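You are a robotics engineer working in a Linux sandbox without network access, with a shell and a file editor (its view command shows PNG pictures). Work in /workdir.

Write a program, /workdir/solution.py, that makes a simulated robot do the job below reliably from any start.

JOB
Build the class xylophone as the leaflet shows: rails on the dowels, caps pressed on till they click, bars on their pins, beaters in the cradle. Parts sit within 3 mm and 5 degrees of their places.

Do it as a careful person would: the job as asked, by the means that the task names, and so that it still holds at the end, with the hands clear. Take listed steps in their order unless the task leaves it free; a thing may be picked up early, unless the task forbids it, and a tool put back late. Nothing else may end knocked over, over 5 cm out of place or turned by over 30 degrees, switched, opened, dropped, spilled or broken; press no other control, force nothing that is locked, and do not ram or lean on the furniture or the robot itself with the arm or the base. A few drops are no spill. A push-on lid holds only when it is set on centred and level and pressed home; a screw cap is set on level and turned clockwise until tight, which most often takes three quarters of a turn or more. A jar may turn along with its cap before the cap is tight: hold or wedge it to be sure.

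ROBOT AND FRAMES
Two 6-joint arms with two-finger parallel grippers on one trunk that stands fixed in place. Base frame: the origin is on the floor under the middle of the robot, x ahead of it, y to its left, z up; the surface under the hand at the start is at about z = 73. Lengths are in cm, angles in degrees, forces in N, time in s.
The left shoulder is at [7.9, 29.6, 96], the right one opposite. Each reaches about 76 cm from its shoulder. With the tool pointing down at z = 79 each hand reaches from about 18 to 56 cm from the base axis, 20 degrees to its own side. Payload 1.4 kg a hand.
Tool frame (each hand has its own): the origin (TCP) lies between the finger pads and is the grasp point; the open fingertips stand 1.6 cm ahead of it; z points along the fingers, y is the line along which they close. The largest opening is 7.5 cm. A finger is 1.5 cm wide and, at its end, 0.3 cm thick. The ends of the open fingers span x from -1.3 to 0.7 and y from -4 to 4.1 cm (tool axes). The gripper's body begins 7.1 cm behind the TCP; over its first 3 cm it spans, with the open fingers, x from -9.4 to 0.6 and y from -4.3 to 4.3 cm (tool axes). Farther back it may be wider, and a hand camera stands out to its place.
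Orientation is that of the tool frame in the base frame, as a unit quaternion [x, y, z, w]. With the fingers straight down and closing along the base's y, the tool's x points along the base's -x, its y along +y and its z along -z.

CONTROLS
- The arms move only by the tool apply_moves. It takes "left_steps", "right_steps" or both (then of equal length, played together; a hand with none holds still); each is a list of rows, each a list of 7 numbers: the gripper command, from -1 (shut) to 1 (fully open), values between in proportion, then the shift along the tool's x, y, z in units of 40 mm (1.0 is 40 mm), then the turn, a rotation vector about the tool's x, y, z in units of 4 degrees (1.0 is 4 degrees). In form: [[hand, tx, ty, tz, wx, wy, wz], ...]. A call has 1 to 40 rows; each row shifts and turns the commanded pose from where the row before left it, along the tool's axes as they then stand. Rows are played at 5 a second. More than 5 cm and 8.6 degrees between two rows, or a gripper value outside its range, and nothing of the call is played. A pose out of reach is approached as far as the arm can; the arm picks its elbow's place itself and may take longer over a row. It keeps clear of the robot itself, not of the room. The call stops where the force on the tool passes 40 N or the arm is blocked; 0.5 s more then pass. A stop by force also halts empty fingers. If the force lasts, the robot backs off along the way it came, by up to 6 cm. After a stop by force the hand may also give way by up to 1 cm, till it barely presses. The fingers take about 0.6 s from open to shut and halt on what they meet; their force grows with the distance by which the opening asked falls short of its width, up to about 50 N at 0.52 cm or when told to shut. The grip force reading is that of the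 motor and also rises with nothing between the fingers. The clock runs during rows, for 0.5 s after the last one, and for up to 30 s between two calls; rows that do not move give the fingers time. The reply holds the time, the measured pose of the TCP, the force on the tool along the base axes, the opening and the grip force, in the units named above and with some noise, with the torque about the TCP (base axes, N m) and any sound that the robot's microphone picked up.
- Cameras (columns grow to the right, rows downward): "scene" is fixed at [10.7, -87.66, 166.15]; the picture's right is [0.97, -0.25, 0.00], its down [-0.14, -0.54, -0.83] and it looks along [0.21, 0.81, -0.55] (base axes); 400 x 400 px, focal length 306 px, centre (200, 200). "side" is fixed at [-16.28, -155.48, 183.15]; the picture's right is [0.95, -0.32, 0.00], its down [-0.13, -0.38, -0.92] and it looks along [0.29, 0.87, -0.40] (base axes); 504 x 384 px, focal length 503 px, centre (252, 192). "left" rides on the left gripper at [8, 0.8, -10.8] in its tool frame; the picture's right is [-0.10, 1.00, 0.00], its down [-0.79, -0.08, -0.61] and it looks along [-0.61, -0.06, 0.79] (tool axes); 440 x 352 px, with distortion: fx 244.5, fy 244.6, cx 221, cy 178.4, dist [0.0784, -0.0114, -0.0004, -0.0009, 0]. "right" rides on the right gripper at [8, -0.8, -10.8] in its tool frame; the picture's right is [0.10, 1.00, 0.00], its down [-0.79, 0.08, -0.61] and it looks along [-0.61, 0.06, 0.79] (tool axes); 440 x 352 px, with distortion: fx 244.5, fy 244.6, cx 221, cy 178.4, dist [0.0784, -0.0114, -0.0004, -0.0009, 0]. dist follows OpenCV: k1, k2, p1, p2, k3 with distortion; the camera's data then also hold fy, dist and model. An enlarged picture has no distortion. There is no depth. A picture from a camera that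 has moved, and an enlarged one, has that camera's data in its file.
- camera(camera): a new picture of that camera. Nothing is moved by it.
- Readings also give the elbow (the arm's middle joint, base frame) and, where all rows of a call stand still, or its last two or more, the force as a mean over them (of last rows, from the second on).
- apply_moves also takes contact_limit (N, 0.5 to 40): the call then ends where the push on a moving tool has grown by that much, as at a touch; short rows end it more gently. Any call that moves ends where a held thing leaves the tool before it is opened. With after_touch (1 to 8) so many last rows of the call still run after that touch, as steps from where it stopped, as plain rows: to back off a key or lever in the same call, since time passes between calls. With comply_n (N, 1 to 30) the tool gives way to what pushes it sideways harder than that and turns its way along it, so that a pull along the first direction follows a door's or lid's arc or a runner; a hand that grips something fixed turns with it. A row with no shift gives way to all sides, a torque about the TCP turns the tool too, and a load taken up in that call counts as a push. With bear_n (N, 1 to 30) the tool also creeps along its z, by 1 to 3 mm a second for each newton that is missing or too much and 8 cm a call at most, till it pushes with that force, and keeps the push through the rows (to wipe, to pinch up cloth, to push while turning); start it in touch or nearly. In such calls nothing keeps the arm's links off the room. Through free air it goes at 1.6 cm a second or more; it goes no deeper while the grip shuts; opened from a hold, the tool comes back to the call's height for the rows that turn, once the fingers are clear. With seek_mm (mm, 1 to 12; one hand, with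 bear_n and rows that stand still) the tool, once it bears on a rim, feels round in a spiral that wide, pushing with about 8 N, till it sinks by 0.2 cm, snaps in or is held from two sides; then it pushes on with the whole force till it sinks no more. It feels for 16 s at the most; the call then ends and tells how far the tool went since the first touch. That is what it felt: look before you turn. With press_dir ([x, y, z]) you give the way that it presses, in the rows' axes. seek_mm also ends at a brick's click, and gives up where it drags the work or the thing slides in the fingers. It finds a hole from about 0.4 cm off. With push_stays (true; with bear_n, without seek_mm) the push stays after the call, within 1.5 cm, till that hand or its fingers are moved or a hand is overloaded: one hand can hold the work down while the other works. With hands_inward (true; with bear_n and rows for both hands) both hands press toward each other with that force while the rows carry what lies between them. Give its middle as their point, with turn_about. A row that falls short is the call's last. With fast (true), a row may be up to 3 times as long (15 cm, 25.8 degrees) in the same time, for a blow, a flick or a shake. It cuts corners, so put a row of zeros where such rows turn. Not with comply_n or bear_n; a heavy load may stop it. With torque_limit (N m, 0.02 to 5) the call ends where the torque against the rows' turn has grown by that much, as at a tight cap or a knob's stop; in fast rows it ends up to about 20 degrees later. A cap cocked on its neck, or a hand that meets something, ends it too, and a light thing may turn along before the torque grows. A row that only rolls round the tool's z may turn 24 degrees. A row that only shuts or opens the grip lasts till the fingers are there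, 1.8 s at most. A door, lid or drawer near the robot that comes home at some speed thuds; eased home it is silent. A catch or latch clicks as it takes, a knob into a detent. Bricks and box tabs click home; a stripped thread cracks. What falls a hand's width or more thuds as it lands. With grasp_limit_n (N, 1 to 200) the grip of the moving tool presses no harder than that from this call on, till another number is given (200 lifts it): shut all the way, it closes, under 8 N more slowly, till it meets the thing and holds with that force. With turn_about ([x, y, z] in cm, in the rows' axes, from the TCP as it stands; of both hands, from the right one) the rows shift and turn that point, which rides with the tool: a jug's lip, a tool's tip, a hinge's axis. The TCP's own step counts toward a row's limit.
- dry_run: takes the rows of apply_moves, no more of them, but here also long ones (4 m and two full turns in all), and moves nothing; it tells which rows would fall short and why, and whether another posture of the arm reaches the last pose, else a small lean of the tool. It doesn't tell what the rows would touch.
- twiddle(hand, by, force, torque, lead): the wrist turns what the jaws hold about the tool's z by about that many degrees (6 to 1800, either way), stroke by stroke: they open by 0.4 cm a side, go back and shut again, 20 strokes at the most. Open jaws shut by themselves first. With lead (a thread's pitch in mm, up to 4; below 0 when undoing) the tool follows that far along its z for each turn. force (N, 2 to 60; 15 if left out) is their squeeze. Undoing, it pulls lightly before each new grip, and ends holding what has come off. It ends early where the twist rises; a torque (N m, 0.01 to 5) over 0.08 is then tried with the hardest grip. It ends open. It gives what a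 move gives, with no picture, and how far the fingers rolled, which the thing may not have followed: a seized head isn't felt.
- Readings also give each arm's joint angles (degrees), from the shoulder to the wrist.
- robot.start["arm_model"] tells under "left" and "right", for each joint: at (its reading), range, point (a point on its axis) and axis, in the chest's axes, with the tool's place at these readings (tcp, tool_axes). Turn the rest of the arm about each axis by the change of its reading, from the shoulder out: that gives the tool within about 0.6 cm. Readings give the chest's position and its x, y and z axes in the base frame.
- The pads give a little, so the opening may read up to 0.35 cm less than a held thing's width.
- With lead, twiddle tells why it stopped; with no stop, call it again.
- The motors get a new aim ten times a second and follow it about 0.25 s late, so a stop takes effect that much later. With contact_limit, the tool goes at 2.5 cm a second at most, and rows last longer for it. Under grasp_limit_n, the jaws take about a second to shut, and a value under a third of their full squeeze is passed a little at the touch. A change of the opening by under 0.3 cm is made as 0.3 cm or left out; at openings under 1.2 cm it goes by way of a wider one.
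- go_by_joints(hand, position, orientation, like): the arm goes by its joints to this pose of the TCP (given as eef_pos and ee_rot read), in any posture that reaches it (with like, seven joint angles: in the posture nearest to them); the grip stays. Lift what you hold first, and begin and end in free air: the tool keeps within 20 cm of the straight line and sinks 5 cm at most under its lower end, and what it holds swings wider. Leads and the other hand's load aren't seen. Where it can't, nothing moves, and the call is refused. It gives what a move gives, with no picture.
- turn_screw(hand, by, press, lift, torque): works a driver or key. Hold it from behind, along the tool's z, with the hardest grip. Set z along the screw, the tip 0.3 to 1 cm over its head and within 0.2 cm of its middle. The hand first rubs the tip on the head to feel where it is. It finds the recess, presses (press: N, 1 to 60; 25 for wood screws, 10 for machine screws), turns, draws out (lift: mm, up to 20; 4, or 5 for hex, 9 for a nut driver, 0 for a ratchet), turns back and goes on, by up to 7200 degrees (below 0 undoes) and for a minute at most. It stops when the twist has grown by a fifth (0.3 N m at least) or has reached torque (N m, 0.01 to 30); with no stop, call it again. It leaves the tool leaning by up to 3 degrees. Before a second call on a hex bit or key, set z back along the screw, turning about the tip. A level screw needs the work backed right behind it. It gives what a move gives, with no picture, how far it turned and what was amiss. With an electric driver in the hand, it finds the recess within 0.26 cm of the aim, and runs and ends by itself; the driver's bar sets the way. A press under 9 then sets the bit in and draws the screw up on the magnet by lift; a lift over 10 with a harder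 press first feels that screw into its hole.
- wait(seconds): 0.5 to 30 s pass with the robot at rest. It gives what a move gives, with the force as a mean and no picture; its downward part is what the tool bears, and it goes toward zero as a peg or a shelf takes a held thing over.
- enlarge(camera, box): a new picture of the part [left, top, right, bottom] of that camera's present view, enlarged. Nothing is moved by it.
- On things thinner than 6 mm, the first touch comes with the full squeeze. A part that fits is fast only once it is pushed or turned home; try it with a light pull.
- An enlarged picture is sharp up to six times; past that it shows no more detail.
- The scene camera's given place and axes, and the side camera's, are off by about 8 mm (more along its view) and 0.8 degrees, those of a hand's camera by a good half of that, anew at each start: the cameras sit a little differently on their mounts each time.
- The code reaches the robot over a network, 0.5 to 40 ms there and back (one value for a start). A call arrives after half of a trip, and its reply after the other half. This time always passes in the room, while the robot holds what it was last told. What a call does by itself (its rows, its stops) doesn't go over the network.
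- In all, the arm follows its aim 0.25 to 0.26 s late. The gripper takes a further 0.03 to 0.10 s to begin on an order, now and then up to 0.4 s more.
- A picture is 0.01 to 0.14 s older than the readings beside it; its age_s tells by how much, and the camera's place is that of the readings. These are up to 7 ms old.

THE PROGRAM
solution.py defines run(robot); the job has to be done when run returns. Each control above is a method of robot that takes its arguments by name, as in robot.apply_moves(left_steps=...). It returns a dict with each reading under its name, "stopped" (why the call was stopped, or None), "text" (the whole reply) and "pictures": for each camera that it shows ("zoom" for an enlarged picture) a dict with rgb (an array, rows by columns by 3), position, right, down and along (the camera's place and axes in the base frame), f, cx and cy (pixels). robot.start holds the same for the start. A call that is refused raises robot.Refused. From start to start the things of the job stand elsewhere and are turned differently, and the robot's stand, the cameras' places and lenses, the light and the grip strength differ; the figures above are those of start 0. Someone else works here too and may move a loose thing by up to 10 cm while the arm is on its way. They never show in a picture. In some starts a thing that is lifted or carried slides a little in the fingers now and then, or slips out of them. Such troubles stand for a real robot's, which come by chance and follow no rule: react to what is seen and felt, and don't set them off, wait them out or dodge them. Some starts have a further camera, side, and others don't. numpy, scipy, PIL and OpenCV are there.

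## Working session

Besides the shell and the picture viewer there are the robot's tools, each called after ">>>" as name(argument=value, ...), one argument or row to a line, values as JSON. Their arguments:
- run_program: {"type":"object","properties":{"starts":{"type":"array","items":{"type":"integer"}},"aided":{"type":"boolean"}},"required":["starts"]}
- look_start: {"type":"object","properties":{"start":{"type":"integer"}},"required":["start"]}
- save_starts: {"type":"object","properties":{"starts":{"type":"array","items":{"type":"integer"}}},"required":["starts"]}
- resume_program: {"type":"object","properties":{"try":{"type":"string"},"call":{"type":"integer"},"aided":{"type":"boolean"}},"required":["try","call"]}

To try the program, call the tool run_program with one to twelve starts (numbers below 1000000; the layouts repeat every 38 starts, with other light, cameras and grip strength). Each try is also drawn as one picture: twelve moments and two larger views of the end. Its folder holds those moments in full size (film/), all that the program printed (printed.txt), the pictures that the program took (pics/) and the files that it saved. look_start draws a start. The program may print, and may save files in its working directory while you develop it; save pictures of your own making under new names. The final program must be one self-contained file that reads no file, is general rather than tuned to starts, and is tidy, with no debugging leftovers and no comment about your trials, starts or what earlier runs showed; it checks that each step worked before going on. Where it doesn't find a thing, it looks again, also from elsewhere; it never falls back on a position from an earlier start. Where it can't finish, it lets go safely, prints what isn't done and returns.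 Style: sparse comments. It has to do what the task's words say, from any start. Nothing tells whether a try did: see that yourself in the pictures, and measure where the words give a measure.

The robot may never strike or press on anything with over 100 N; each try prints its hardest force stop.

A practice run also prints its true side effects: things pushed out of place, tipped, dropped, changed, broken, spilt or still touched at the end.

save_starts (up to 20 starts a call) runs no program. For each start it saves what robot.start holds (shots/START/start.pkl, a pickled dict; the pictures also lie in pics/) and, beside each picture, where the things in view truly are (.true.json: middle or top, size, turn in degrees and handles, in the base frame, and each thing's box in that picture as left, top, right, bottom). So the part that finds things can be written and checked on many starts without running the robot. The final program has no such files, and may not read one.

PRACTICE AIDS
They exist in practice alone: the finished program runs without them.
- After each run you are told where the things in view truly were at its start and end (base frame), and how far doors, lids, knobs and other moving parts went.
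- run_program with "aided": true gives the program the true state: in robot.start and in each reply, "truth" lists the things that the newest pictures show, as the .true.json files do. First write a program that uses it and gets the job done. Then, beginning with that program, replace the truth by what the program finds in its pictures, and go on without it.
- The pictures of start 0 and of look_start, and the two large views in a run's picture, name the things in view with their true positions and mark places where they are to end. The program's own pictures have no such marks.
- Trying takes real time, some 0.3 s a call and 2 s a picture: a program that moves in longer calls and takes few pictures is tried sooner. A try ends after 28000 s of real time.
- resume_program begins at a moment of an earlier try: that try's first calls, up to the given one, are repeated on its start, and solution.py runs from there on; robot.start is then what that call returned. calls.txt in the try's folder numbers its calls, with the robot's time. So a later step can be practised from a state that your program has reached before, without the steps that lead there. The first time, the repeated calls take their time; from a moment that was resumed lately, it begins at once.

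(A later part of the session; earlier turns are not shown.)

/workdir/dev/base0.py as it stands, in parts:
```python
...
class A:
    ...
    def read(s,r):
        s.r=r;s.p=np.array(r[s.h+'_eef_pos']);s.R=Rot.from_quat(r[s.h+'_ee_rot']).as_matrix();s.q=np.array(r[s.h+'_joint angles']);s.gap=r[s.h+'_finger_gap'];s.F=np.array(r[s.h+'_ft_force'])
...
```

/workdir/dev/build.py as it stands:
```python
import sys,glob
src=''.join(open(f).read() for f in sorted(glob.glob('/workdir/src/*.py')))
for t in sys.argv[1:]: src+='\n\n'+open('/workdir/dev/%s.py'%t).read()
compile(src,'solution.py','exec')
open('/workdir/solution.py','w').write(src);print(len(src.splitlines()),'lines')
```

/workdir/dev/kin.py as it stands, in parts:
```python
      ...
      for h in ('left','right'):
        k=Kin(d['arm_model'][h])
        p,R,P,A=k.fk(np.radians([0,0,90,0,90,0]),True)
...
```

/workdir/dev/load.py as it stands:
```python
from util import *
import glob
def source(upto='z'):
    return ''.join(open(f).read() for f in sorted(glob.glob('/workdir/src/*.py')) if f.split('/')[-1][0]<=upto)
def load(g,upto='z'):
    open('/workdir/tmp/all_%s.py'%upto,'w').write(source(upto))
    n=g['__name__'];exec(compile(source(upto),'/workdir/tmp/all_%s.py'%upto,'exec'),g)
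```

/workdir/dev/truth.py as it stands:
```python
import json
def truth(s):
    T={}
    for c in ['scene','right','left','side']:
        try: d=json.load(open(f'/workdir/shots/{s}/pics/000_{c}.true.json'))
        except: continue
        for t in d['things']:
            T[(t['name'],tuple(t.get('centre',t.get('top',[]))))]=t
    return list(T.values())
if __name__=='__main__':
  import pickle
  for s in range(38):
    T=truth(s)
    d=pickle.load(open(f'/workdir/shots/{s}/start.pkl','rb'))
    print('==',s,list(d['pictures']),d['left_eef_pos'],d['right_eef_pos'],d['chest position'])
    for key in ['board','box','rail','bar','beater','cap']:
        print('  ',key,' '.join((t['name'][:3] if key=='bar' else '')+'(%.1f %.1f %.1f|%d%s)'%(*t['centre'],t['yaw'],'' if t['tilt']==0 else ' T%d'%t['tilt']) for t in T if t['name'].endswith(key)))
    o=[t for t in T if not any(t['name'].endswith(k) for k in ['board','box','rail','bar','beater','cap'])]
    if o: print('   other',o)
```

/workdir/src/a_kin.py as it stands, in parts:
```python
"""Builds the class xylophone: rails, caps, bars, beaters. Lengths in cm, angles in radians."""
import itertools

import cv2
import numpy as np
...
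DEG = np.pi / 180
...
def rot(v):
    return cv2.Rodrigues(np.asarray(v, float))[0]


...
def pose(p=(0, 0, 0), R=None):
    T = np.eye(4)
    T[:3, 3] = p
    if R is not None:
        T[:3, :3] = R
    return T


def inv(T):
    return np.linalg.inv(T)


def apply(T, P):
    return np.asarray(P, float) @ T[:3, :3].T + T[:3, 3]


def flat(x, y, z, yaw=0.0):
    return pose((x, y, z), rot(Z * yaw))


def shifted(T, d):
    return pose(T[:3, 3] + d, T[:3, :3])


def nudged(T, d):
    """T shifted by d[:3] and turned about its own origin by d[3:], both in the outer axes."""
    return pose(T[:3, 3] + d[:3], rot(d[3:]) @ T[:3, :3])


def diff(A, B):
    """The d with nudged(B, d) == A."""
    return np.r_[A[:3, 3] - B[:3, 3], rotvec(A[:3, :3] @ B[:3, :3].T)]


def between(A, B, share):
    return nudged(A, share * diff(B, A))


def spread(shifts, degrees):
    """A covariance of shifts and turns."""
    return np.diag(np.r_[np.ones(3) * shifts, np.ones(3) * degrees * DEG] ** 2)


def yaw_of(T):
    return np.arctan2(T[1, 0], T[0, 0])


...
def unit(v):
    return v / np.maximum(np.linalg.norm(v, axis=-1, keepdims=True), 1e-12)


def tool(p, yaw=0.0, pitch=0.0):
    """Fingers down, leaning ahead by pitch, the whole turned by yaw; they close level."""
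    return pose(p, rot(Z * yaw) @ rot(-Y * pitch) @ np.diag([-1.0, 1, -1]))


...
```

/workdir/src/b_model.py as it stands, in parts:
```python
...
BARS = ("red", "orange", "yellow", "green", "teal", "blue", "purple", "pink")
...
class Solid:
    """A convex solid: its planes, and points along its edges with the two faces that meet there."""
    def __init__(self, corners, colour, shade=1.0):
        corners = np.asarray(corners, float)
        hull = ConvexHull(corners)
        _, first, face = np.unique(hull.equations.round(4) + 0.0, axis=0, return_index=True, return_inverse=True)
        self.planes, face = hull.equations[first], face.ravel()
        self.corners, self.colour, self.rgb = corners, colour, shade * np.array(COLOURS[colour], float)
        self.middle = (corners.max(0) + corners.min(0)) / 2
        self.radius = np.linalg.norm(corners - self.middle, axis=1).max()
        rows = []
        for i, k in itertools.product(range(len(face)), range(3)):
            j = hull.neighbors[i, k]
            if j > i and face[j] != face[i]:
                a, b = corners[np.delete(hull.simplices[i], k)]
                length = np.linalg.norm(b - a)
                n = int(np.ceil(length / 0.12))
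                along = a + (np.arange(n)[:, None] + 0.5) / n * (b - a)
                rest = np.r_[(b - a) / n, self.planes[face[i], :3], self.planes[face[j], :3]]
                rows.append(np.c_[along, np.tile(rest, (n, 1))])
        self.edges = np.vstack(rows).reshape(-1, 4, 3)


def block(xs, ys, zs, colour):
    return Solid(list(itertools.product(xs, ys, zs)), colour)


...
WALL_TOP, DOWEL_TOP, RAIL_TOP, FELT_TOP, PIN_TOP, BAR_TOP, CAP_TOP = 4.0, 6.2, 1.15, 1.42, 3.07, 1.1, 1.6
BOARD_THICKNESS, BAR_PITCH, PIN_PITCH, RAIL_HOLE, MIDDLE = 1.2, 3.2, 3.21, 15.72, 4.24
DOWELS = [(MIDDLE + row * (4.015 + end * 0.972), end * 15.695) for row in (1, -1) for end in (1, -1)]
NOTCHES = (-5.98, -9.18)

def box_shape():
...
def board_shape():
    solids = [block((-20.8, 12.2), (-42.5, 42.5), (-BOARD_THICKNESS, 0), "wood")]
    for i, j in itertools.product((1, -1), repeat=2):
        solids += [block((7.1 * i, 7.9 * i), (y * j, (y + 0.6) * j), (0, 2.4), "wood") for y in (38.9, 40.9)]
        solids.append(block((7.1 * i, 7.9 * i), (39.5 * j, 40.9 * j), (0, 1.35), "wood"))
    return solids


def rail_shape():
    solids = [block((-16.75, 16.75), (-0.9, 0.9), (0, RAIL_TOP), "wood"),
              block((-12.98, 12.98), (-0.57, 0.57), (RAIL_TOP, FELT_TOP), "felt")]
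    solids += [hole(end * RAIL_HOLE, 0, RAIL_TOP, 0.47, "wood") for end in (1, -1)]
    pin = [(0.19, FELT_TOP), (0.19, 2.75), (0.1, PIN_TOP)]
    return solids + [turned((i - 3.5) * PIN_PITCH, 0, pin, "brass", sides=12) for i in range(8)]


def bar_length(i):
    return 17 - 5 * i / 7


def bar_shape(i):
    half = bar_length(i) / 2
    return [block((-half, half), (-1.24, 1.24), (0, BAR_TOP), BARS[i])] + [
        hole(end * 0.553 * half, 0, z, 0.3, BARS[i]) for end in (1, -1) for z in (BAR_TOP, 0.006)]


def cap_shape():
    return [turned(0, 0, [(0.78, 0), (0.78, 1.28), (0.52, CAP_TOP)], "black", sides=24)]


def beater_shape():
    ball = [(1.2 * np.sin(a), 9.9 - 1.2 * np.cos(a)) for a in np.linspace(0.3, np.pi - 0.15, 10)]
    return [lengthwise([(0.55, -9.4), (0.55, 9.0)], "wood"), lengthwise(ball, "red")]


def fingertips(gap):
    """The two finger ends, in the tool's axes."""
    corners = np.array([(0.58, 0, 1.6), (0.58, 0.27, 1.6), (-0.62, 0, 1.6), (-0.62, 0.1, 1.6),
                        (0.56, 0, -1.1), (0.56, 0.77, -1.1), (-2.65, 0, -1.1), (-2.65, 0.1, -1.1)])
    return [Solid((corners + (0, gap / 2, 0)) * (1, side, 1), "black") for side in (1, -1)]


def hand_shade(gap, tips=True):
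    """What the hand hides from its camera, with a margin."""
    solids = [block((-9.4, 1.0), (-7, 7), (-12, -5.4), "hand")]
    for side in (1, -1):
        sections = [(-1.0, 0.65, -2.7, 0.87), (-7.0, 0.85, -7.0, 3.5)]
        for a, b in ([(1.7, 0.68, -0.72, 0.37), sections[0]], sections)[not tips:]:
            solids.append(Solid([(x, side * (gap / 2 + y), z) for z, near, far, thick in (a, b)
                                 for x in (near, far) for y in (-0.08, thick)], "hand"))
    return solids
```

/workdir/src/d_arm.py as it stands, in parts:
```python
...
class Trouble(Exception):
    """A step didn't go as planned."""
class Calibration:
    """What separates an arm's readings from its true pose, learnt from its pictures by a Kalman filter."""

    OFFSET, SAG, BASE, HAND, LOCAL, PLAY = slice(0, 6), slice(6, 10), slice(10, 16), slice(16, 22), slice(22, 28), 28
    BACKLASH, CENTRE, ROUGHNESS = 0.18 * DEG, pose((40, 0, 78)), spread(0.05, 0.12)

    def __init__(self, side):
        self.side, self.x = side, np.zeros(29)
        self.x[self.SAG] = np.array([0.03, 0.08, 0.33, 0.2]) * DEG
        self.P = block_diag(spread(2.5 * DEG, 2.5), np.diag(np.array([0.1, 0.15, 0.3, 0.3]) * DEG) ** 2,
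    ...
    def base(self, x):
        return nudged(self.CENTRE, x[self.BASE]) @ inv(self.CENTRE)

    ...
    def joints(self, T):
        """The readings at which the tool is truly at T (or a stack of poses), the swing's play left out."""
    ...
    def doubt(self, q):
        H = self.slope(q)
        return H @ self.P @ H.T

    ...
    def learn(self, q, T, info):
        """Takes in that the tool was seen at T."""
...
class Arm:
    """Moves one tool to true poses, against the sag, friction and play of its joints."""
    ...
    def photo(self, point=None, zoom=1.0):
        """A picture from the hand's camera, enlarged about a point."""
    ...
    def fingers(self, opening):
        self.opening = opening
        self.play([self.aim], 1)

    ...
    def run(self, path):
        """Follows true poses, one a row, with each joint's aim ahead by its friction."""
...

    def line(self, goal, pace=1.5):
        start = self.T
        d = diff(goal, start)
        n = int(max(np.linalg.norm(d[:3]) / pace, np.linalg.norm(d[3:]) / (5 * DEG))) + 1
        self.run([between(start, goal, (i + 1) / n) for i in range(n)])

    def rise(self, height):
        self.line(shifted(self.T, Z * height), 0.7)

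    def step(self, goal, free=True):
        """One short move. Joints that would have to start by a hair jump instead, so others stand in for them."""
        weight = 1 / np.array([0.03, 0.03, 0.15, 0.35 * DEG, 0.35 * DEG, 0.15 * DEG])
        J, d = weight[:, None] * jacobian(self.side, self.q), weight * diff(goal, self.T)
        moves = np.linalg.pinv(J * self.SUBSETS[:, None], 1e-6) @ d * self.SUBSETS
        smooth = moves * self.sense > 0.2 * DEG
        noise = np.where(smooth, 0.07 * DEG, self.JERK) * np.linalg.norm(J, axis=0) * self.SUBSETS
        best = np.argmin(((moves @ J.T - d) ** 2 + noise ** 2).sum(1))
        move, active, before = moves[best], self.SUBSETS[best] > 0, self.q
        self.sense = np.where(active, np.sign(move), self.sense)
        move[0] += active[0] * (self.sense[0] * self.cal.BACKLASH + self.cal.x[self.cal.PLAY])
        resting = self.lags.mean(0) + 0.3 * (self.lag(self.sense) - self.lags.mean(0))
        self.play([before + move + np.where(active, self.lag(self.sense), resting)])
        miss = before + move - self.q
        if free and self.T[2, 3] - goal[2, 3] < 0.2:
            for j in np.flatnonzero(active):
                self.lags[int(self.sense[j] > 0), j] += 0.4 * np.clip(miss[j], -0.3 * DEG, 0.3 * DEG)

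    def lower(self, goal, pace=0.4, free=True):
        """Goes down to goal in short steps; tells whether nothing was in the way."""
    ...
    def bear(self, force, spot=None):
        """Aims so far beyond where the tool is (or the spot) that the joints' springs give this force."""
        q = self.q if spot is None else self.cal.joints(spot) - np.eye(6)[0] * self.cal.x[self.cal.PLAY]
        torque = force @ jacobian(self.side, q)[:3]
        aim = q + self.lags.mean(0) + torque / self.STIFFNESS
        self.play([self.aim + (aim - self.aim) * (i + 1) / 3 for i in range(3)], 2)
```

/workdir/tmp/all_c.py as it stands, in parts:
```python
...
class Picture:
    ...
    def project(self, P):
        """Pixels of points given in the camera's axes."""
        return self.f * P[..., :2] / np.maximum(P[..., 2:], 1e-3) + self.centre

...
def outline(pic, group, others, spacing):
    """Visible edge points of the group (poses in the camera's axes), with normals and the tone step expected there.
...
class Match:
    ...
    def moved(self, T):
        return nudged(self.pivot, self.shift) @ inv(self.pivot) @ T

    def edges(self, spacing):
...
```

```bash
cd /workdir; cat > src/e_kit.py <<'E'


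# ---------------------------------------------------------------- the parts and where they are

TABLE = 73.0
PITCHES = np.arange(-50, 51, 5) * DEG
PAD = 1.25


def spins(axis, degrees):
    return np.array([pose(R=rot(axis * a * DEG)) for a in degrees])


class Part:
    """A loose part: T is its pose (None while unknown), and place is where it has been fitted.

    pinches lists where the fingers may close on it (middle, axis, cost), and depth how far past they reach.
    guide is the height over its place at which it meets its pins or dowels; keys are the points that meet them.
    """

    def __init__(self, kind):
        self.kind, self.T, self.place, self.rest = kind, None, None, np.eye(4)
        self.turns, self.rolls = spins(Z, (0, 180)), None
        if kind == "rail":
            self.shape, self.keys = rail_shape(), np.outer((1, -1), X * RAIL_HOLE)
            self.pinches = [(np.array([i * PIN_PITCH, 0, 2.3]), X, 0.3 * abs(i)) for i in (0, 1, -1)]
            self.width, self.depth, self.guide = PIN_PITCH + 0.38, 0.6, DOWEL_TOP - WALL_TOP
        elif kind == "cap":
            self.shape, self.keys = cap_shape(), np.zeros((1, 3))
            self.turns, self.rolls = spins(Z, range(0, 360, 15)), Z
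            self.pinches = [(Z * 0.85, T[:3, 1], 0) for T in self.turns[:12]]
            self.width, self.depth, self.guide = 1.56, 0.55, DOWEL_TOP - WALL_TOP - RAIL_TOP
        elif kind == "beater":
            self.shape, self.keys = beater_shape(), np.outer((1, -1), X * 7.5)
            self.turns, self.rolls = spins(X, (0, 10, -10, 20, -20)), X
            self.pinches = [(X * x, Y, 0.03 * abs(x - 2)) for x in (2, -1, -4)]
            self.width, self.depth, self.guide = 1.1, 0.62, 1.0
            self.rest = pose(Z * 0.87, rot(-Y * 1.9 * DEG))
        else:
            index = BARS.index(kind)
            self.shape, self.keys = bar_shape(index), np.outer((1, -1), X * 0.553 * bar_length(index) / 2)
            self.pinches = [(np.array([x, 0, 0.55]), Y, 0.25 * abs(x)) for x in (0, 2, -2)]
            self.width, self.depth, self.guide = 2.48, 0.25, PIN_TOP - FELT_TOP
        self.name = kind + " bar" if kind in BARS else kind
        points = np.vstack([s.edges[:, 0] for s in self.shape])
        self.cloud = points[np.unique(np.rint(points / 0.5), axis=0, return_index=True)[1]]

    def upright(self, T=None):
        return self.kind == "beater" or (self.T if T is None else T)[2, 2] > 0.7

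    def grips(self, T):
        """Tool poses, in its own axes, that pinch it when it lies at T, and what speaks against each."""
        grips, costs, up = [], [], T[2, :3]
        for (middle, axis, cost), sign in itertools.product(self.pinches, (1, -1)):
            if abs(axis @ up) < 0.3:
                y = sign * axis
                down = unit((up @ y) * y - up)
                for pitch in PITCHES:
                    z = rot(-y * pitch) @ down
                    pad = middle - down * (0.35 * np.cos(pitch) + 0.6 * abs(np.sin(pitch)) - self.depth)
                    grips.append(pose(pad - PAD * z, np.c_[np.cross(y, z), y, z]))
                    costs.append(cost + 2 * abs(axis @ up))
        return np.array(grips).reshape(-1, 4, 4), np.array(costs)


def hand_cloud(gap):
    """Points on the fingers, the gripper's body and its camera, in the tool's axes."""
    points = []
    for back in np.r_[0:3:0.3, 3:9:0.7]:
        far, thick = -0.65 - 0.75 * back, max(0.3 + 0.18 * back, 0.46 * back - 0.5)
        for share in np.linspace(0, 1, 5 + int(1.5 * back)):
            x = 0.6 + share * (far - 0.6)
            points += [(x, side * (gap / 2 + y), 1.6 - back) for side in (1, -1) for y in (0, thick * (1 - 0.7 * share))]
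    body = itertools.product(np.linspace(-9.4, 1, 8), np.linspace(-5, 5, 7), (-7, -11, -16))
    camera = np.array([p for p in itertools.product((-2.4, -0.8, 0.8, 2.4), (-3, -1.5, 0, 1.5, 3), (0.3, -2.6))])
    return np.vstack([points, list(body), camera @ rot(-Y * 38 * DEG).T + (8, 0, -10.8)])


def clearance(points, scene, enough=3.0):
    """About how far the points stay from the scene's solids."""
    for solids, T in scene:
        local = apply(inv(T), points)
        low, high = local.min(0), local.max(0)
        for s in solids:
            if (s.low < high + enough).all() and (s.high > low - enough).all():
                near = local[((local > s.low - enough) & (local < s.high + enough)).all(1)]
                if len(near):
                    enough = min(enough, (near @ s.planes[:, :3].T + s.planes[:, 3]).max(1).min())
    return enough


class Kit:
    """The box on its board (T), and the parts."""

    def __init__(self):
        self.T, self.base = None, box_shape() + board_shape()
        self.parts = [Part(kind) for kind in ("rail",) * 2 + ("cap",) * 4 + BARS + ("beater",) * 2]
        leaflet = [(x + lean * z, y, z) for x, lean in ((14.5, 0.36), (40, 0)) for y in (-23, 23) for z in (-1.2, 32)]
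        self.around = [block((-60, 60), (-90, 90), (-5, -BOARD_THICKNESS), "table"), Solid(leaflet, "table")]

    def steps(self):
        """The leaflet's steps, in order: the kind of part and its place in the box's axes."""
        for a, b in (DOWELS[:2], DOWELS[2:]):
            yield "rail", flat((a[0] + b[0]) / 2, 0, WALL_TOP, np.arctan2(a[1] - b[1], a[0] - b[0]))
        for x, y in DOWELS:
            yield "cap", flat(x, y, WALL_TOP + RAIL_TOP)
        for i, colour in enumerate(BARS):
            yield colour, flat(MIDDLE, (3.5 - i) * BAR_PITCH, WALL_TOP + FELT_TOP)
        for x in NOTCHES:
            yield "beater", flat(x, 0, CRADLE_AXIS, -90 * DEG)

    def fixed(self, but=None):
        return [(self.base, self.T)] + [(p.shape, p.T) for p in self.parts if p.place is not None and p is not but]

    def loose(self, *but):
        return [(p.shape, p.T) for p in self.parts if p.T is not None and p.place is None and p not in but]

    def obstacles(self, but=None):
        return self.fixed(but) + self.loose(but) + [(self.around, self.T)]

    def spots(self, rest):
        """Poses on the board's bare parts at which a thing that rests like this could be set down."""
        grid = [(x, y) for x in np.arange(-17, 8, 3) for y in np.arange(-33, 34, 3) if x < -13 or abs(y) > 19]
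        return self.T @ np.array([flat(x, y, 0, yaw) for x, y in grid for yaw in np.arange(-180, 180, 30) * DEG]) @ rest

    def room(self, part, T):
        """Whether the part fits on the board at T, clear of its edges and of everything else."""
        points = apply(T, part.cloud)
        x, y, z = apply(inv(self.T), points).T
        edge = 0.8 if part.kind == "rail" else 2.0
        if x.min() < -20.8 + edge or x.max() > 12.2 - edge or np.abs(y).max() > 38 - edge:
            return False
        points[:, 2] = self.T[2, 3] + 0.6
        return clearance(points, [(self.base[:-BOARD_SOLIDS], self.T)] + self.loose(part)) > 1.2
E
cat > src/f_plan.py <<'E'


# ---------------------------------------------------------------- choosing arms, grips and ways

Move = namedtuple("Move", "cost arm grip opening target")
HOVER = 4.5


def effort(arm, T):
    """How awkward these tool poses are for the arm, with the lift above them; infinite out of reach."""
    above = T.copy()
    above[..., 2, 3] += HOVER
    slack = np.minimum(arm.slack(T), arm.slack(above))
    lean = np.arccos(np.clip(-T[..., 2, 2], -1, 1))
    cost = (lean / (35 * DEG)) ** 2 + 1.5 * np.clip(1 - slack / (15 * DEG), 0, 1) ** 2 + 0.6 * np.abs(T[..., 2, 0] + 0.2)
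    return np.where((slack > 1.5 * DEG) & (lean < 52 * DEG), cost, np.inf)


def fits(kit, part, T, opening):
    """Whether the hand, opened that far, can come straight down to T."""
    points, scene = apply(T, hand_cloud(opening)), kit.obstacles(part)
    tips = points[:, 2] < T[2, 3] + 1.5
    return (clearance(points[~tips], scene, 0.6) >= 0.6
            and clearance(np.vstack([points[tips] + Z * h for h in (0, 1, 2, 3)]), scene, 0.1) >= 0.1)


def best_move(kit, arms, part, T, targets, shunned=()):
    """The easiest way to take the part from T to one of the targets in one grip, or None."""
    grips, costs = part.grips(T)
    if not len(grips):
        return None
    table = np.array([costs + effort(arm, T @ grips) + effort(arm, targets[:, None] @ grips) for arm in arms])
    for arm, grip in shunned:
        table[arms.index(arm)] += 0.5 * np.exp(-((grips - grip) ** 2).sum((1, 2)) / 0.1)
    openings = {}
    for k in np.argsort(table, None)[:min(np.isfinite(table).sum(), 400)]:
        a, t, g = np.unravel_index(k, table.shape)
        if g not in openings:
            widths = (part.width + spare for spare in (1.5, 1.0, 0.6) if part.kind != "rail" or spare < 1.2)
            openings[g] = next((w for w in widths if fits(kit, part, T @ grips[g], w + 0.15)), None)
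        if openings[g] and fits(kit, part, targets[t] @ grips[g], part.width):
            return Move(table[a, t, g], arms[a], grips[g], openings[g], targets[t])
    return None


def reach_costs(arms, part, T, spots, others):
    """For each spot, the least effort of one grip (as for a part lying at T) that serves it and one of the others."""
    grips, costs = part.grips(T)
    best = np.full(len(spots), np.inf)
    for arm in arms:
        fixed = costs + effort(arm, others[:, None] @ grips).min(0, initial=np.inf)
        useful = np.argsort(fixed)[:min(np.isfinite(fixed).sum(), 80)]
        best = np.minimum(best, (fixed[useful] + effort(arm, spots[:, None] @ grips[useful])).min(1, initial=np.inf))
    return best


def plan(kit, arms, part, targets, shunned=()):
    """The next move that brings the part to one of the targets: at once, or by way of a spot on the board."""
    best = best_move(kit, arms, part, part.T, targets, shunned)
    if best and best.cost < 4.5:
        return best
    spots = kit.spots(part.rest)
    ranks = reach_costs(arms, part, part.T, spots, part.T[None]) + reach_costs(arms, part, spots[0], spots, targets)
    ranks += 0.01 * np.linalg.norm(spots[:, :3, 3] - part.T[:3, 3], axis=1)
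    for k in np.argsort(ranks)[:np.isfinite(ranks).sum()]:
        if best and ranks[k] + 2 >= best.cost:
            break
        if kit.room(part, spots[k]):
            first = best_move(kit, arms, part, part.T, spots[k][None], shunned)
            second = first and best_move(kit, arms, part, spots[k], targets)
            if second and (not best or first.cost + second.cost + 2 < best.cost):
                return first._replace(cost=first.cost + second.cost + 2)
    return best


def route(kit, arm, goal):
    """Tool poses from here to the goal: up, across as low as is safe, and down."""
    start, part = arm.T, arm.holds
    cloud, scene = hand_cloud(max(arm.gap, arm.opening))[::3], kit.obstacles(part)
    if part:
        cloud = np.vstack([cloud, apply(inv(arm.grip), part.cloud)])
    least = min(arm.slack(start), arm.slack(goal), 1 * DEG) - 0.5 * DEG
    for height in np.arange(min(start[2, 3], goal[2, 3]), 104, 1.5):
        a, b = (shifted(T, Z * max(height - T[2, 3], 0)) for T in (start, goal))
        qa, qb = arm.cal.joints(np.array([a, b]))
        pace = 0.6 if part else 1
        rows = max(np.linalg.norm(b[:3, 3] - a[:3, 3]) / 3.5, np.abs(qb - qa).max() / (6.5 * DEG)) / pace
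        shares = np.linspace(0, 1, int(rows) + 2)[:, None]
        arc = np.array([arm.cal.tool(q) for q in qa + shares * (qb - qa)])
        chord = a[:3, 3] + shares * (b[:3, 3] - a[:3, 3])
        for bulge in ((0, 0, 0), (1, 1, 0), (1, 1, 1)):
            across = arc.copy()
            across[:, :3, 3] = chord + bulge * (arc[:, :3, 3] - chord)
            if arm.slack(across).min() > least:
                points = np.vstack([apply(T, cloud) for T in across])
                if points[:, 2].min() > kit.T[2, 3] + 3.6 and clearance(points, scene, 1.3) >= 1.3:
                    return straight(start, a) + list(across) + straight(b, goal)
    raise Trouble("no free way for the arm")
E
python3 - <<'E'
s=open('/workdir/src/a_kin.py').read()
s=s.replace("import itertools\n","import itertools\nfrom collections import namedtuple\n")
s=s.replace('''def spread(shifts''','''def straight(A, B, pace=1.5):
    """Poses from A to B, without A."""
    d = diff(B, A)
    n = int(np.ceil(max(np.linalg.norm(d[:3]) / pace, np.linalg.norm(d[3:]) / (5 * DEG)) - 1e-6))
    return [nudged(A, d * (i + 1) / n) for i in range(n)]


def spread(shifts''')
s=s.replace('''def between(A, B, share):
    return nudged(A, share * diff(B, A))


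''','')
open('/workdir/src/a_kin.py','w').write(s)
s=open('/workdir/src/d_arm.py').read()
i=s.index('    def line(self');j=s.index('    def step(self')
s=s[:i]+'''    def line(self, goal, pace=1.5):
        self.run(straight(self.T, goal, pace) or [goal])

    def rise(self, height):
        self.line(shifted(self.T, Z * height), 0.7)

'''+s[j:]
open('/workdir/src/d_arm.py','w').write(s)
s=open('/workdir/src/b_model.py').read()
s=s.replace('''        self.middle = (corners.max(0) + corners.min(0)) / 2
''','''        self.low, self.high = corners.min(0), corners.max(0)
        self.middle = (self.low + self.high) / 2
''').replace("NOTCHES = (-5.98, -9.18)","NOTCHES, CRADLE_AXIS = (-5.98, -9.18), 2.65")
open('/workdir/src/b_model.py','w').write(s)
s=open('/workdir/src/e_kit.py').read()
s=s.replace("self.T, self.base = None, box_shape() + board_shape()","self.T, self.box, self.board = None, box_shape(), board_shape()")
s=s.replace("[(self.base, self.T)] + [(p.shape, p.T) for p in self.parts if p.place is not None and p is not but]","[(self.box + self.board, self.T)] + fitted").replace("    def fixed(self, but=None):\n","    def fixed(self, but=None):\n        fitted = [(p.shape, p.T) for p in self.parts if p.place is not None and p is not but]\n")
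s=s.replace("self.base[:-BOARD_SOLIDS]","self.box")
open('/workdir/src/e_kit.py','w').write(s)
E
cat > dev/fake.py <<'E'
from load import *
import time
from truth import truth
def kit_from(G,Ts):
    globals().update({k:v for k,v in G.items() if not k.startswith('__')})
    kit=Kit();b=[t for t in Ts if 'beater' in t['name']]
    kit.T=flat(round((b[0]['centre'][0]-.95-3.9)/5)*5+3.9,round(np.mean([t['centre'][1] for t in b])),74.2)
    for t in Ts:
        n,c,yaw=t['name'],t['centre'],t['yaw']*DEG
        kind=n.split()[0] if n.endswith('bar') else n.split()[-1]
        p=next((p for p in kit.parts if p.kind==kind and p.T is None),None)
        if p is None: continue
        z=74.2 if t['foot_top_z'][0]>73.6 else 73.
        p.T=flat(c[0]-.85,c[1],c[2]) if kind=='beater' else flat(c[0],c[1],z,yaw+(kind in BARS)*90*DEG)
    return kit
class Rob:
    def __init__(s,k): s.start=pickle.load(open(f'/workdir/shots/{k}/start.pkl','rb'))
if __name__=='__main__':
  load(globals(),'f')
  for k in map(int,sys.argv[1:]):
    kit=kit_from(globals(),truth(k));r=Rob(k);arms=[Arm(r,h) for h in('left','right')];t0=time.time();out=[]
    for kind,place in kit.steps():
        ps=[p for p in kit.parts if p.kind==kind and p.place is None and p.T is not None]
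        if not ps: out.append(kind+'?');continue
        tg=kit.T@place@ps[0].turns
        for it in range(4):
            ms=[(plan(kit,arms,p,tg),p) for p in ps];ms=[m for m in ms if m[0]]
            if not ms: out.append(kind+' FAIL');ps[0].T=tg[0];ps[0].place=place;break
            m,p=min(ms,key=lambda m:m[0].cost);T=m.target@m.grip
            a=m.arm
            try:
                a.q=a.cal.joints(tool([27,46*a.side,96]));route(kit,a,shifted(p.T@m.grip,Z*HOVER))
                a.q=a.cal.joints(shifted(p.T@m.grip,Z*HOVER));a.holds=p;a.grip=m.grip;a.gap=a.opening=p.width
                route(kit,a,shifted(T,Z*(p.guide+2)));e=''
            except Trouble: e='NOWAY'
            a.holds=None
            out.append('%s:%s%d/%.1f%s'%(kind[:3],m.arm.hand[0],np.arcsin(-T[2,0])/DEG,m.cost,e));p.T=m.target
            if np.abs(tg-m.target).max((1,2)).min()<1e-6: p.place=place;break
            out[-1]+='>'
    print(k,kit.T[:2,3],'%.0fs'%(time.time()-t0),' '.join(out))
E
python3 dev/fake.py 6 9 10 1 2 19 17
```

```text
6 [43.9  4. ] 4s rai:l14/0.7 rai:l4/0.2 cap:l5/0.2 cap:r5/0.2 cap:r34/2.7 cap? red:r45/4.4 ora:l5/0.2 yel:r29/2.1 gre:l10/0.2 tea:r14/0.9 blu:l14/0.5 pur:r10/0.2 pin:l25/1.8 bea:l5/0.2 bea:r6/2.3> bea:r6/0.2
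9 [48.9 -6. ] 4s rai:r25/1.4 rai:r9/0.2 cap:l24/1.3 cap:r0/0.3 cap:l5/0.2 cap:r5/0.2 red:r29/2.3 ora:l25/1.3 yel:r25/1.3 gre:l45/4.4 tea:r14/0.9 blu:l45/4.0 pur:r10/0.2 pin:l5/2.4> pin:r10/0.2 bea:l9/0.3 bea:r4/1.3
10 [38.9 -1. ] 3s rai:r10/0.3 rai:r4/0.2 cap:l5/0.2 cap:r5/0.2 cap? cap? red:r25/1.3 ora:l5/0.2 yel:r10/0.2 gre:l5/0.2 tea:r5/0.7 blu:l14/0.4 pur:r5/0.2 pin:l29/1.9 bea:l5/0.2 bea:r6/2.4> bea:r6/0.2
1 [ 53.9 -11. ] 4s rai:r29/2.1 rai:r14/0.4 cap:l39/3.1 cap:r20/1.1 cap:r29/1.8 cap? red:r35/2.5 ora:l35/3.1 yel:r25/1.8 gre:l5/3.5> gre:r25/1.3 tea:r20/1.3 blu:l10/3.0> blu:r20/0.8 pur:r20/0.8 pin:l14/3.0> pin:r14/0.6 bea:l4/0.7 bea:r9/1.2
2 [53.9 -1. ] 5s rai:r39/3.4 rai:r24/1.3 cap:l29/1.8 cap:r24/1.3 cap:l10/0.2 cap:r0/0.3 red:r10/3.5> red:l25/1.3 ora:l25/1.6 yel:r39/3.5 gre:l45/4.4 tea:r29/2.3 blu:l39/3.8 pur:r25/1.3 pin:l5/3.5> pin:r25/1.3 bea:l9/0.3 bea:r11/2.4> bea:r6/0.2
19 [ 53.9 -11. ] 5s rai:r29/2.1 rai:r14/0.4 cap:l39/3.1 cap:r20/1.1 cap:l20/0.8 cap:r35/2.6 red:r35/2.5 ora:l35/3.1 yel:r25/1.8 gre:r45/4.4 tea:r20/1.3 blu:l10/3.0> blu:r20/0.8 pur:r20/0.8 pin:l14/3.0> pin:r14/0.6 bea:l4/0.7 bea:r9/1.2
17 [ 48.9 -16. ] 3s rai:r14/0.7 rai:r4/0.2 cap:r30/2.2 cap:r10/0.2 cap? cap? red:r20/0.8 ora:r20/0.8 yel:r14/0.4 gre:r29/2.4NOWAY tea:r14/0.9 blu:l14/2.6> blu:r5/0.2 pur:r5/0.2 pin:r35/2.9NOWAY bea:r4/0.7 bea:l9/0.5
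```

```bash
cd /workdir; cat > src/g_eyes.py <<'E'


# ---------------------------------------------------------------- looking

class Eyes:
    """Keeps the arms' calibrations and the parts' poses up to date from the hands' cameras."""

    def __init__(self, kit):
        self.kit = kit

    def hand(self, arm, T, held=True):
        scene = [(hand_shade(round(arm.gap, 1)), T)]
        return scene + [(arm.holds.shape, T @ inv(arm.grip))] if held and arm.holds else scene

    def find_camera(self, arm):
        """Finds how the camera sits on the hand, from the open fingertips in its picture."""
        gap, here = round(arm.gap, 1), np.eye(4)
        pic = arm.photo(apply(arm.T, Z * 0.5), 2.4)
        match = Match([pic], arm.mount, [(fingertips(gap), here)], [], arm.mount[:3, 3], spread(0.45, 0.4),
                      [(hand_shade(gap, False), here)])
        return match.share, inv(match.moved(here)) @ arm.mount

    def find_arm(self, arm, pics):
        """Finds where the tool truly is, from the box, the board and the fitted parts in its pictures."""
        for extra in (spread(0.08, 0.2), spread(0.6, 2)):
            T, cov = arm.T, 2 * arm.cal.doubt(arm.q) + extra
            for _ in range(3):
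                match = Match(pics, T @ arm.eye, self.kit.fixed(), self.hand(arm, T), T[:3, 3], cov,
                              self.kit.loose(arm.holds))
                T, cov = inv(match.moved(np.eye(4))) @ T, spread(0.3, 1)
                if np.linalg.norm(match.shift * (1, 1, 1, 20, 20, 20)) < 0.6:
                    break
            if match.share > 0.5 and match.count > 30:
                arm.cal.learn(arm.q, T, match.info)
                return True
        return False

    def look(self, arm, point=None, zoom=2.5):
        pics = [arm.photo()] + ([] if point is None else [arm.photo(point, zoom)])
        self.find_arm(arm, pics)
        return pics

    def match(self, arm, pics, part, T, cov):
        """The part's pose near T that suits the pictures best, and the share of its outline seen there."""
        others = self.kit.fixed(part) + self.kit.loose(part, arm.holds) + self.hand(arm, arm.T, part is not arm.holds)
        match = Match(pics, arm.T @ arm.eye, [(part.shape, T)], others, apply(T, part.pinches[0][0]), cov)
        if part.rolls is not None:
            axis = T[:3, :3] @ part.rolls
            match.shift[3:] -= (match.shift[3:] @ axis) * axis
        return match.moved(T), match.share * (match.count >= 10)

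    def either(self, arm, pics, part, T, likely, possible):
        """Matches with the likely spread, and with the wider one if that leaves doubt."""
        found, share = self.match(arm, pics, part, T, likely)
        if share < 0.8:
            other, _ = self.match(arm, pics, part, T, possible)
            other, better = self.match(arm, pics, part, other, 0.2 * possible)
            if better > share + 0.1:
                return other, better
        return found, share

    def see_lying(self, arm, part, zoom=2.5):
        """Looks at a part where it is thought to lie; tells whether it is there."""
        pics = self.look(arm, part.T[:3, 3], zoom)
        T, share = self.either(arm, pics, part, part.T, spread((0.3, 0.3, 0.08), (0.5, 0.5, 3)), spread((1, 1, 0.4), 6))
        if share > 0.55:
            part.T = T
        return share > 0.55

    def see_held(self, arm):
        """Looks at how the part sits between the fingers; tells whether it is there."""
        part = arm.holds
        pics = self.look(arm, apply(arm.T, Z * PAD))
        axes = block_diag(arm.T[:3, :3], arm.T[:3, :3])
        likely, possible = spread((0.08, 0.06, 0.08), (0.7, 1.2, 0.7)), spread((0.6, 0.1, 0.6), (2, 12, 2))
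        T, share = self.either(arm, pics, part, arm.T @ inv(arm.grip), axes @ likely @ axes.T, axes @ possible @ axes.T)
        if share > 0.5:
            arm.grip = inv(T) @ arm.T
        return share > 0.5
E
cat > src/h_job.py <<'E'


# ---------------------------------------------------------------- the job

class Job:
    def __init__(self, robot):
        self.kit = Kit()
        self.eyes = Eyes(self.kit)
        self.arms = [Arm(robot, "left"), Arm(robot, "right")]

    def park(self, arm):
        home = tool((26, 47 * arm.side, 95), 40 * DEG * arm.side, 10 * DEG)
        if np.linalg.norm(arm.T[:3, 3] - home[:3, 3]) > 5:
            arm.run(route(self.kit, arm, home))

    def travel(self, arm, goal):
        self.park(self.arms[arm is self.arms[0]])
        arm.run(route(self.kit, arm, goal))

    def pick(self, part, move):
        arm, before = move.arm, part.T
        arm.fingers(move.opening)
        self.travel(arm, shifted(part.T @ move.grip, Z * HOVER))
        if not self.eyes.see_lying(arm, part):
            raise Trouble(f"the {part.name} isn't where it was")
        if np.linalg.norm(diff(part.T, before) * (1, 1, 1, 10, 10, 10)) > 1.5:
            raise Trouble(f"the {part.name} has moved")
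        arm.line(shifted(part.T @ move.grip, Z * 1.6), 0.7)
        if not arm.lower(part.T @ move.grip):
            raise Trouble(f"the fingers don't get down around the {part.name}")
        if not self.eyes.see_lying(arm, part):
            raise Trouble(f"the {part.name} isn't between the fingers")
        grip = inv(part.T) @ arm.T
        middle = move.grip[:3, 3] + PAD * move.grip[:3, 2]
        grip = grip @ pose(Y * apply(inv(grip), middle)[1])
        arm.fingers(0)
        if not part.width - 0.45 < arm.gap < part.width + 0.2:
            raise Trouble(f"the fingers didn't close on the {part.name}")
        arm.holds, arm.grip = part, grip
        arm.rise(2.5)

    def lower_onto(self, arm, target, guide):
        """Lets the held part down over its pins or dowels; tells whether it went on."""
        def goal(height=0.0):
            return shifted(target @ arm.grip, Z * height)

        def height():
            return arm.T[2, 3] - goal()[2, 3]

        for above in (guide + 2, guide + 0.5):
            if not self.eyes.see_held(arm):
                raise Trouble(f"the {arm.holds.name} isn't seen between the fingers")
            arm.lower(goal(max(above - 1.5, guide - 0.5)), free=above > guide + 1)
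        for radius, angle in [(0, 0)] * 2 + [(r, a) for r in (0.12, 0.22) for a in np.arange(6) * 60 * DEG]:
            if height() < guide - 0.3:
                break
            arm.step(shifted(goal(height() - 0.5), radius * rot(Z * angle) @ X), False)
        else:
            return False
        arm.lower(goal(), free=False)
        return True

    def press(self, arm, target):
        for force in (5, 10, 15, 20, 25, 30):
            arm.bear(-Z * force)
            if arm.clicked:
                break
        arm.bear(-Z * 0)

    def put(self, arm, target, final):
        part = arm.holds
        guide = part.guide if final else 0
        self.travel(arm, shifted(target @ arm.grip, Z * (guide + (2 if final else HOVER))))
        if final:
            for _ in range(3):
                if self.lower_onto(arm, target, guide):
                    break
                arm.rise(2)
            else:
                raise Trouble(f"the {part.name} doesn't go on")
            if part.kind == "cap":
                self.press(arm, target)
        else:
            self.eyes.see_held(arm)
            arm.line(shifted(target @ arm.grip, Z * 1.2), 0.7)
            arm.lower(shifted(target @ arm.grip, -Z * 0.1), free=False)
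        part.T = target
        arm.fingers(part.width + 0.4)
        arm.holds = None
        arm.rise(3.5)
        if self.eyes.see_lying(arm, part) and final:
            part.place = target

    def fit(self, kind, place):
        parts = [p for p in self.kit.parts if p.kind == kind and p.place is None]
        targets = self.kit.T @ place @ parts[0].turns
        for _ in range(4):
            moves = [(plan(self.kit, self.arms, p, targets), p) for p in parts if p.T is not None]
            move, part = min((m for m in moves if m[0]), key=lambda m: m[0].cost)
            self.pick(part, move)
            self.put(move.arm, move.target, any(np.allclose(move.target, T) for T in targets))
            if part.place is not None:
                return True
        return False
E
python3 - <<'E'
s=open('/workdir/src/b_model.py').read()
s=s.replace("def hand_shade(gap","@functools.lru_cache\ndef hand_shade(gap")
open('/workdir/src/b_model.py','w').write(s)
s=open('/workdir/src/a_kin.py').read()
s=s.replace("import itertools\n","import functools\nimport itertools\n")
open('/workdir/src/a_kin.py','w').write(s)
s=open('/workdir/src/f_plan.py').read()
s=s.replace("cost = (lean / (35 * DEG)) ** 2 +","cost = (lean / (33 * DEG)) ** 3 +")
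open('/workdir/src/f_plan.py','w').write(s)
E
cat > dev/dbg.py <<'E'
import pickle,time,traceback,os
np.set_printoptions(precision=2,suppress=True,linewidth=200)
LOG=open('log.txt','w');STATE=dict(t=0,n=0,calls=0,truth={},last=[]);SAVE=[]
def log(*a):
    print('[%d %.0f]'%(STATE['calls'],STATE['t']),*a,file=LOG,flush=True)
class Spy:
    def __init__(s,r): s.r=r;s.start=r.start;s.Refused=r.Refused;s.take(r.start)
    def take(s,r):
        STATE['t']=r.get('time',STATE['t'])
        if r.get('truth'): STATE['last']=r['truth']
        odd={k:v for k,v in r.items() if not k.startswith(('left_','right_','chest','time','text','pictures','truth','arm_model')) and 'times; it has' not in k and not(k=='stopped' and v is None)}
        if odd: log('   REPLY',odd)
    def __getattr__(s,n):
        f=getattr(s.r,n)
        def g(**k):
            STATE['calls']+=1;r=f(**k);s.take(r);return r
        return g
def d6(d): return '%s %s'%(d[:3],d[3:]/DEG)
def overlay(pic,C,group,others,im=None,col=(0,255,0)):
    im=np.ascontiguousarray(pic.rgb[:,:,::-1]).copy() if im is None else im
    V=inv(C);P,n,st=outline(pic,[(a,V@T) for a,T in group],[(a,V@T) for a,T in others],5)
    for (u,v),k in zip(pic.project(P),st.any(1)): cv2.circle(im,(int(u*8+.5),int(v*8+.5)),4,col if k else (255,255,0),-1,cv2.LINE_AA,3)
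    return im
def tr(part,T):
    """truth minus estimate of the part's middle"""
    lo=np.min([s.low for s in part.shape],0);hi=np.max([s.high for s in part.shape],0);c=apply(T,(lo+hi)/2)
    ts=[t for t in STATE['last'] if part.kind in t['name'].split()]
    if not ts: return ''
    t=min(ts,key=lambda t:np.linalg.norm(np.array(t['centre'])-c))
    return 'truth-est %s yaw %.0f/%.1f tilt %s'%(np.array(t['centre'])-c,t['yaw'],yaw_of(T)/DEG,t['tilt'])
def wrapm(cls,name):
    def deco(f):
        old=getattr(cls,name)
        setattr(cls,name,lambda s,*a,**k:f(old,s,*a,**k))
    return deco
_Match=Match
class Match(_Match):
    def __init__(s,*a):
        _Match.__init__(s,*a);STATE['match']=s
@wrapm(Eyes,'find_arm')
def _(old,s,arm,pics):
    T=arm.T;ok=old(s,arm,pics);m=STATE['match']
    log('  reg',arm.hand[0],'OK' if ok else 'FAIL','%.2f/%d'%(m.share,m.count),d6(diff(arm.T,T)),'sd',np.sqrt(np.diag(arm.cal.doubt(arm.q)))[:3]);STATE['pics']=pics
    if not ok: shot(s,arm,pics,None,None,'regfail')
    return ok
def shot(s,arm,pics,part,T,tag):
    ims=[]
    for p in pics:
        im=overlay(p,arm.T@arm.eye,s.kit.fixed(part),s.hand(arm,arm.T)+s.kit.loose(arm.holds))
        if part: im=overlay(p,arm.T@arm.eye,[(part.shape,T)],s.kit.fixed(part)+s.kit.loose(part,arm.holds)+s.hand(arm,arm.T,False),im,(255,0,255))
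        ims.append(im)
    im=np.hstack(ims);n='%04d_%s'%(STATE['calls'],tag);cv2.putText(im,n,(4,345),0,.5,(0,255,255),1);cv2.imwrite('v'+n+'.jpg',im)
@wrapm(Eyes,'either')
def _(old,s,arm,pics,part,T,*a):
    F,sh=old(s,arm,pics,part,T,*a);tag='held' if arm.holds is part else 'lying'
    log('  see',tag,part.kind,'%.2f/%d'%(sh,STATE['match'].count),d6(diff(F,T)),'box',apply(inv(s.kit.T),F[:3,3]),tr(part,F));shot(s,arm,pics,part,F,tag+'_'+part.kind)
    return F,sh
@wrapm(Arm,'step')
def _(old,s,goal,*a):
    old(s,goal,*a);log('     step z %.2f'%s.T[2,3],d6(diff(s.T,goal)),'F',s.force)
@wrapm(Arm,'bear')
def _(old,s,f,*a):
    old(s,f,*a);log('     bear',f,s.T[:3,3],'F',s.force,'gap',s.gap,'CLICK' if s.clicked else '')
@wrapm(Arm,'fingers')
def _(old,s,o):
    old(s,o);log('  fingers %.2f -> %.2f'%(o,s.gap))
@wrapm(Job,'pick')
def _(old,s,part,m):
    T=part.T@m.grip;log('PICK',part.kind,m.arm.hand,'at',part.T[:3,3],'pitch %.0f yaw %.0f cost %.1f open %.1f'%(np.arcsin(-T[2,0])/DEG,np.arctan2(-T[0,1],T[1,1])/DEG,m.cost,m.opening),'to',m.target[:3,3]);return old(s,part,m)
@wrapm(Job,'put')
def _(old,s,arm,T,*a):
    log('PUT',arm.holds.kind,apply(inv(s.kit.T),T[:3,3]),*a);return old(s,arm,T,*a)
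E
cat > dev/x3.py <<'E'
def adopt(kit,Ts):
    for t in Ts:
        n,c,yaw=t['name'],t['centre'],t['yaw']*DEG
        kind=n.split()[0] if n.endswith('bar') else n.split()[-1]
        if any(p.kind==kind and p.T is not None and np.linalg.norm(p.T[:2,3]-c[:2])<1.5 for p in kit.parts): continue
        p=next((p for p in kit.parts if p.kind==kind and p.T is None),None)
        if p is None: continue
        z=74.2 if t['foot_top_z'][0]>73.6 else 73.
        p.T=flat(c[0]-.85,c[1],c[2]) if kind=='beater' else flat(c[0],c[1],z,yaw+(kind in BARS)*90*DEG)
def run(robot):
    job=Job(Spy(robot));kit=job.kit;Ts=robot.start['truth'];t0=time.time()
    b=[t for t in Ts if 'beater' in t['name']]
    kit.T=flat(round((b[0]['centre'][0]-.95-3.9)/5)*5+3.9,round(np.mean([t['centre'][1] for t in b])),74.2);adopt(kit,Ts)
    try:
        for a in job.arms:
            job.travel(a,tool([30,kit.T[1,3]+30*a.side,95],0,5*DEG));sh,a.eye=job.eyes.find_camera(a);log('eye',sh,a.eye[:3,3]);job.eyes.look(a);adopt(kit,STATE['last'])
            job.travel(a,tool([32,kit.T[1,3]+10*a.side,92],0,5*DEG));job.eyes.look(a);adopt(kit,STATE['last'])
        for kind,place in kit.steps():
            ok=job.fit(kind,place);print(kind,ok,'t=%.0f'%STATE['t'],'real %.0f'%(time.time()-t0))
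    except Exception: traceback.print_exc(limit=-3)
E
python3 dev/build.py dbg x3
```

```text
1189 lines
```

>>> run_program(
  starts=[44,47],
  aided=true,
)

```text
start 44: the program ran to its end; ended at 30 s after 22 calls; force stops 0; side effects: none; picture: runs/013_start44/film.png
truly, at the start (base frame, cm): pinned felt rail middle [25.3, 4.0, 75.7], turned -90.0 degrees; pinned felt rail middle [29.3, 4.0, 75.7], turned -90.0 degrees; red note bar middle [46.7, -21.6, 74.7], turned -90.0 degrees; orange note bar middle [46.7, 34.5, 74.7], turned -90.0 degrees; yellow note bar middle [46.7, -31.4, 74.7], turned -90.0 degrees; green note bar middle [46.7, 24.7, 74.7], turned -90.0 degrees; teal note bar middle [46.7, -16.7, 74.7], turned -90.0 degrees; blue note bar middle [46.7, 39.4, 74.7], turned -90.0 degrees; purple note bar middle [46.7, -26.5, 74.7], turned -90.0 degrees; pink note bar middle [46.7, 29.6, 74.7], turned -90.0 degrees; xylophone beater middle [44.9, 44.2, 76.1], turned 91.0 degrees; xylophone beater middle [44.8, -36.2, 76.1], turned 91.0 degrees; black dowel cap middle [24.0, 29.8, 75.0], turned 171.0 degrees; black dowel cap middle [29.7, 26.1, 75.0], turned 5.0 degrees; black dowel cap middle [23.4, -16.3, 75.0], turned 7.0 degrees; black dowel cap middle [33.6, -30.4, 75.0], turned 11.0 degrees
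truly, at the end (base frame, cm): pinned felt rail middle [25.3, 4.0, 75.7], turned -90.0 degrees; pinned felt rail middle [29.3, 4.0, 75.7], turned -90.0 degrees; red note bar middle [46.7, -21.6, 74.7], turned -90.0 degrees; orange note bar middle [46.7, 34.5, 74.7], turned -90.0 degrees; yellow note bar middle [46.7, -31.4, 74.7], turned -90.0 degrees; green note bar middle [46.7, 24.7, 74.7], turned -90.0 degrees; teal note bar middle [46.7, -16.7, 74.7], turned -90.0 degrees; blue note bar middle [46.7, 39.4, 74.7], turned -90.0 degrees; purple note bar middle [46.7, -26.5, 74.7], turned -90.0 degrees; pink note bar middle [46.7, 29.6, 74.7], turned -90.0 degrees; xylophone beater middle [44.9, 44.2, 76.1], turned 91.0 degrees; xylophone beater middle [44.8, -36.2, 76.1], turned 91.0 degrees; black dowel cap middle [24.0, 29.8, 75.0], turned 171.0 degrees; black dowel cap middle [29.7, 26.1, 75.0], turned 5.0 degrees; black dowel cap middle [33.6, -30.4, 75.0], turned 11.0 degrees; xylophone work board middle [39.6, 4.0, 74.8], turned -90.0 degrees
Traceback (most recent call last):
  File "solution.py", line 1155, in _
    old(s,goal,*a);log('     step z %.2f'%s.T[2,3],d6(diff(s.T,goal)),'F',s.force)
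    ~~~^^^^^^^^^^^
  File "solution.py", line 654, in step
    self.play([before + move + np.where(active, self.lag(self.sense), resting)])
    ~~~~~~~~~^^^^^^^^^^^^^^^^^^^^^^^^^^^^^^^^^^^^^^^^^^^^^^^^^^^^^^^^^^^^^^^^^^^
  File "solution.py", line 608, in play
    raise Trouble(reply["stopped"] or short[0])
<run_path>.Trouble: left hand out of reach, approached as far as the arm can

start 47: the program ran to its end; ended at 22 s after 18 calls; force stops 0; side effects: none; picture: runs/013_start47/film.png
truly, at the start (base frame, cm): pinned felt rail middle [30.3, -6.0, 75.7], turned -90.0 degrees; pinned felt rail middle [34.3, -6.0, 75.7], turned -90.0 degrees; red note bar middle [51.7, -31.6, 74.7], turned -90.0 degrees; orange note bar middle [51.7, 24.5, 74.7], turned -90.0 degrees; yellow note bar middle [51.7, -41.4, 74.7], turned -90.0 degrees; green note bar middle [51.7, 14.7, 74.7], turned -90.0 degrees; teal note bar middle [51.7, -26.7, 74.7], turned -90.0 degrees; blue note bar middle [51.7, 29.4, 74.7], turned -90.0 degrees; purple note bar middle [51.7, -36.5, 74.7], turned -90.0 degrees; pink note bar middle [51.7, 19.6, 74.7], turned -90.0 degrees; xylophone beater middle [49.9, 34.2, 76.1], turned 91.0 degrees; xylophone beater middle [49.8, -46.2, 76.1], turned 91.0 degrees; black dowel cap middle [41.6, 29.9, 75.0], turned -52.0 degrees; black dowel cap middle [42.4, 20.0, 75.0], turned -72.0 degrees; black dowel cap middle [40.4, -34.6, 75.0], turned -43.0 degrees; black dowel cap middle [35.0, -41.8, 75.0], turned 180.0 degrees
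truly, at the end (base frame, cm): pinned felt rail middle [30.3, -6.0, 75.7], turned -90.0 degrees; pinned felt rail middle [34.3, -6.0, 75.7], turned -90.0 degrees; red note bar middle [51.7, -31.6, 74.7], turned -90.0 degrees; orange note bar middle [51.7, 24.5, 74.7], turned -90.0 degrees; yellow note bar middle [51.7, -41.4, 74.7], turned -90.0 degrees; green note bar middle [51.7, 14.7, 74.7], turned -90.0 degrees; teal note bar middle [51.7, -26.7, 74.7], turned -90.0 degrees; blue note bar middle [51.7, 29.4, 74.7], turned -90.0 degrees; purple note bar middle [51.7, -36.5, 74.7], turned -90.0 degrees; pink note bar middle [51.7, 19.6, 74.7], turned -90.0 degrees; xylophone beater middle [49.9, 34.2, 76.1], turned 91.0 degrees; xylophone beater middle [49.8, -46.2, 76.1], turned 91.0 degrees; black dowel cap middle [41.6, 29.9, 75.0], turned -52.0 degrees; black dowel cap middle [42.4, 20.0, 75.0], turned -72.0 degrees; black dowel cap middle [40.4, -34.6, 75.0], turned -43.0 degrees; black dowel cap middle [35.0, -41.8, 75.0], turned 180.0 degrees
Traceback (most recent call last):
  File "solution.py", line 637, in line
    self.run(straight(self.T, goal, pace) or [goal])
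    ~~~~~~~~^^^^^^^^^^^^^^^^^^^^^^^^^^^^^^^^^^^^^^^^
  File "solution.py", line 634, in run
    self.play(aims, 1)
    ~~~~~~~~~^^^^^^^^^
  File "solution.py", line 608, in play
    raise Trouble(reply["stopped"] or short[0])
<run_path>.Trouble: right hand out of reach, approached as far as the arm can
```

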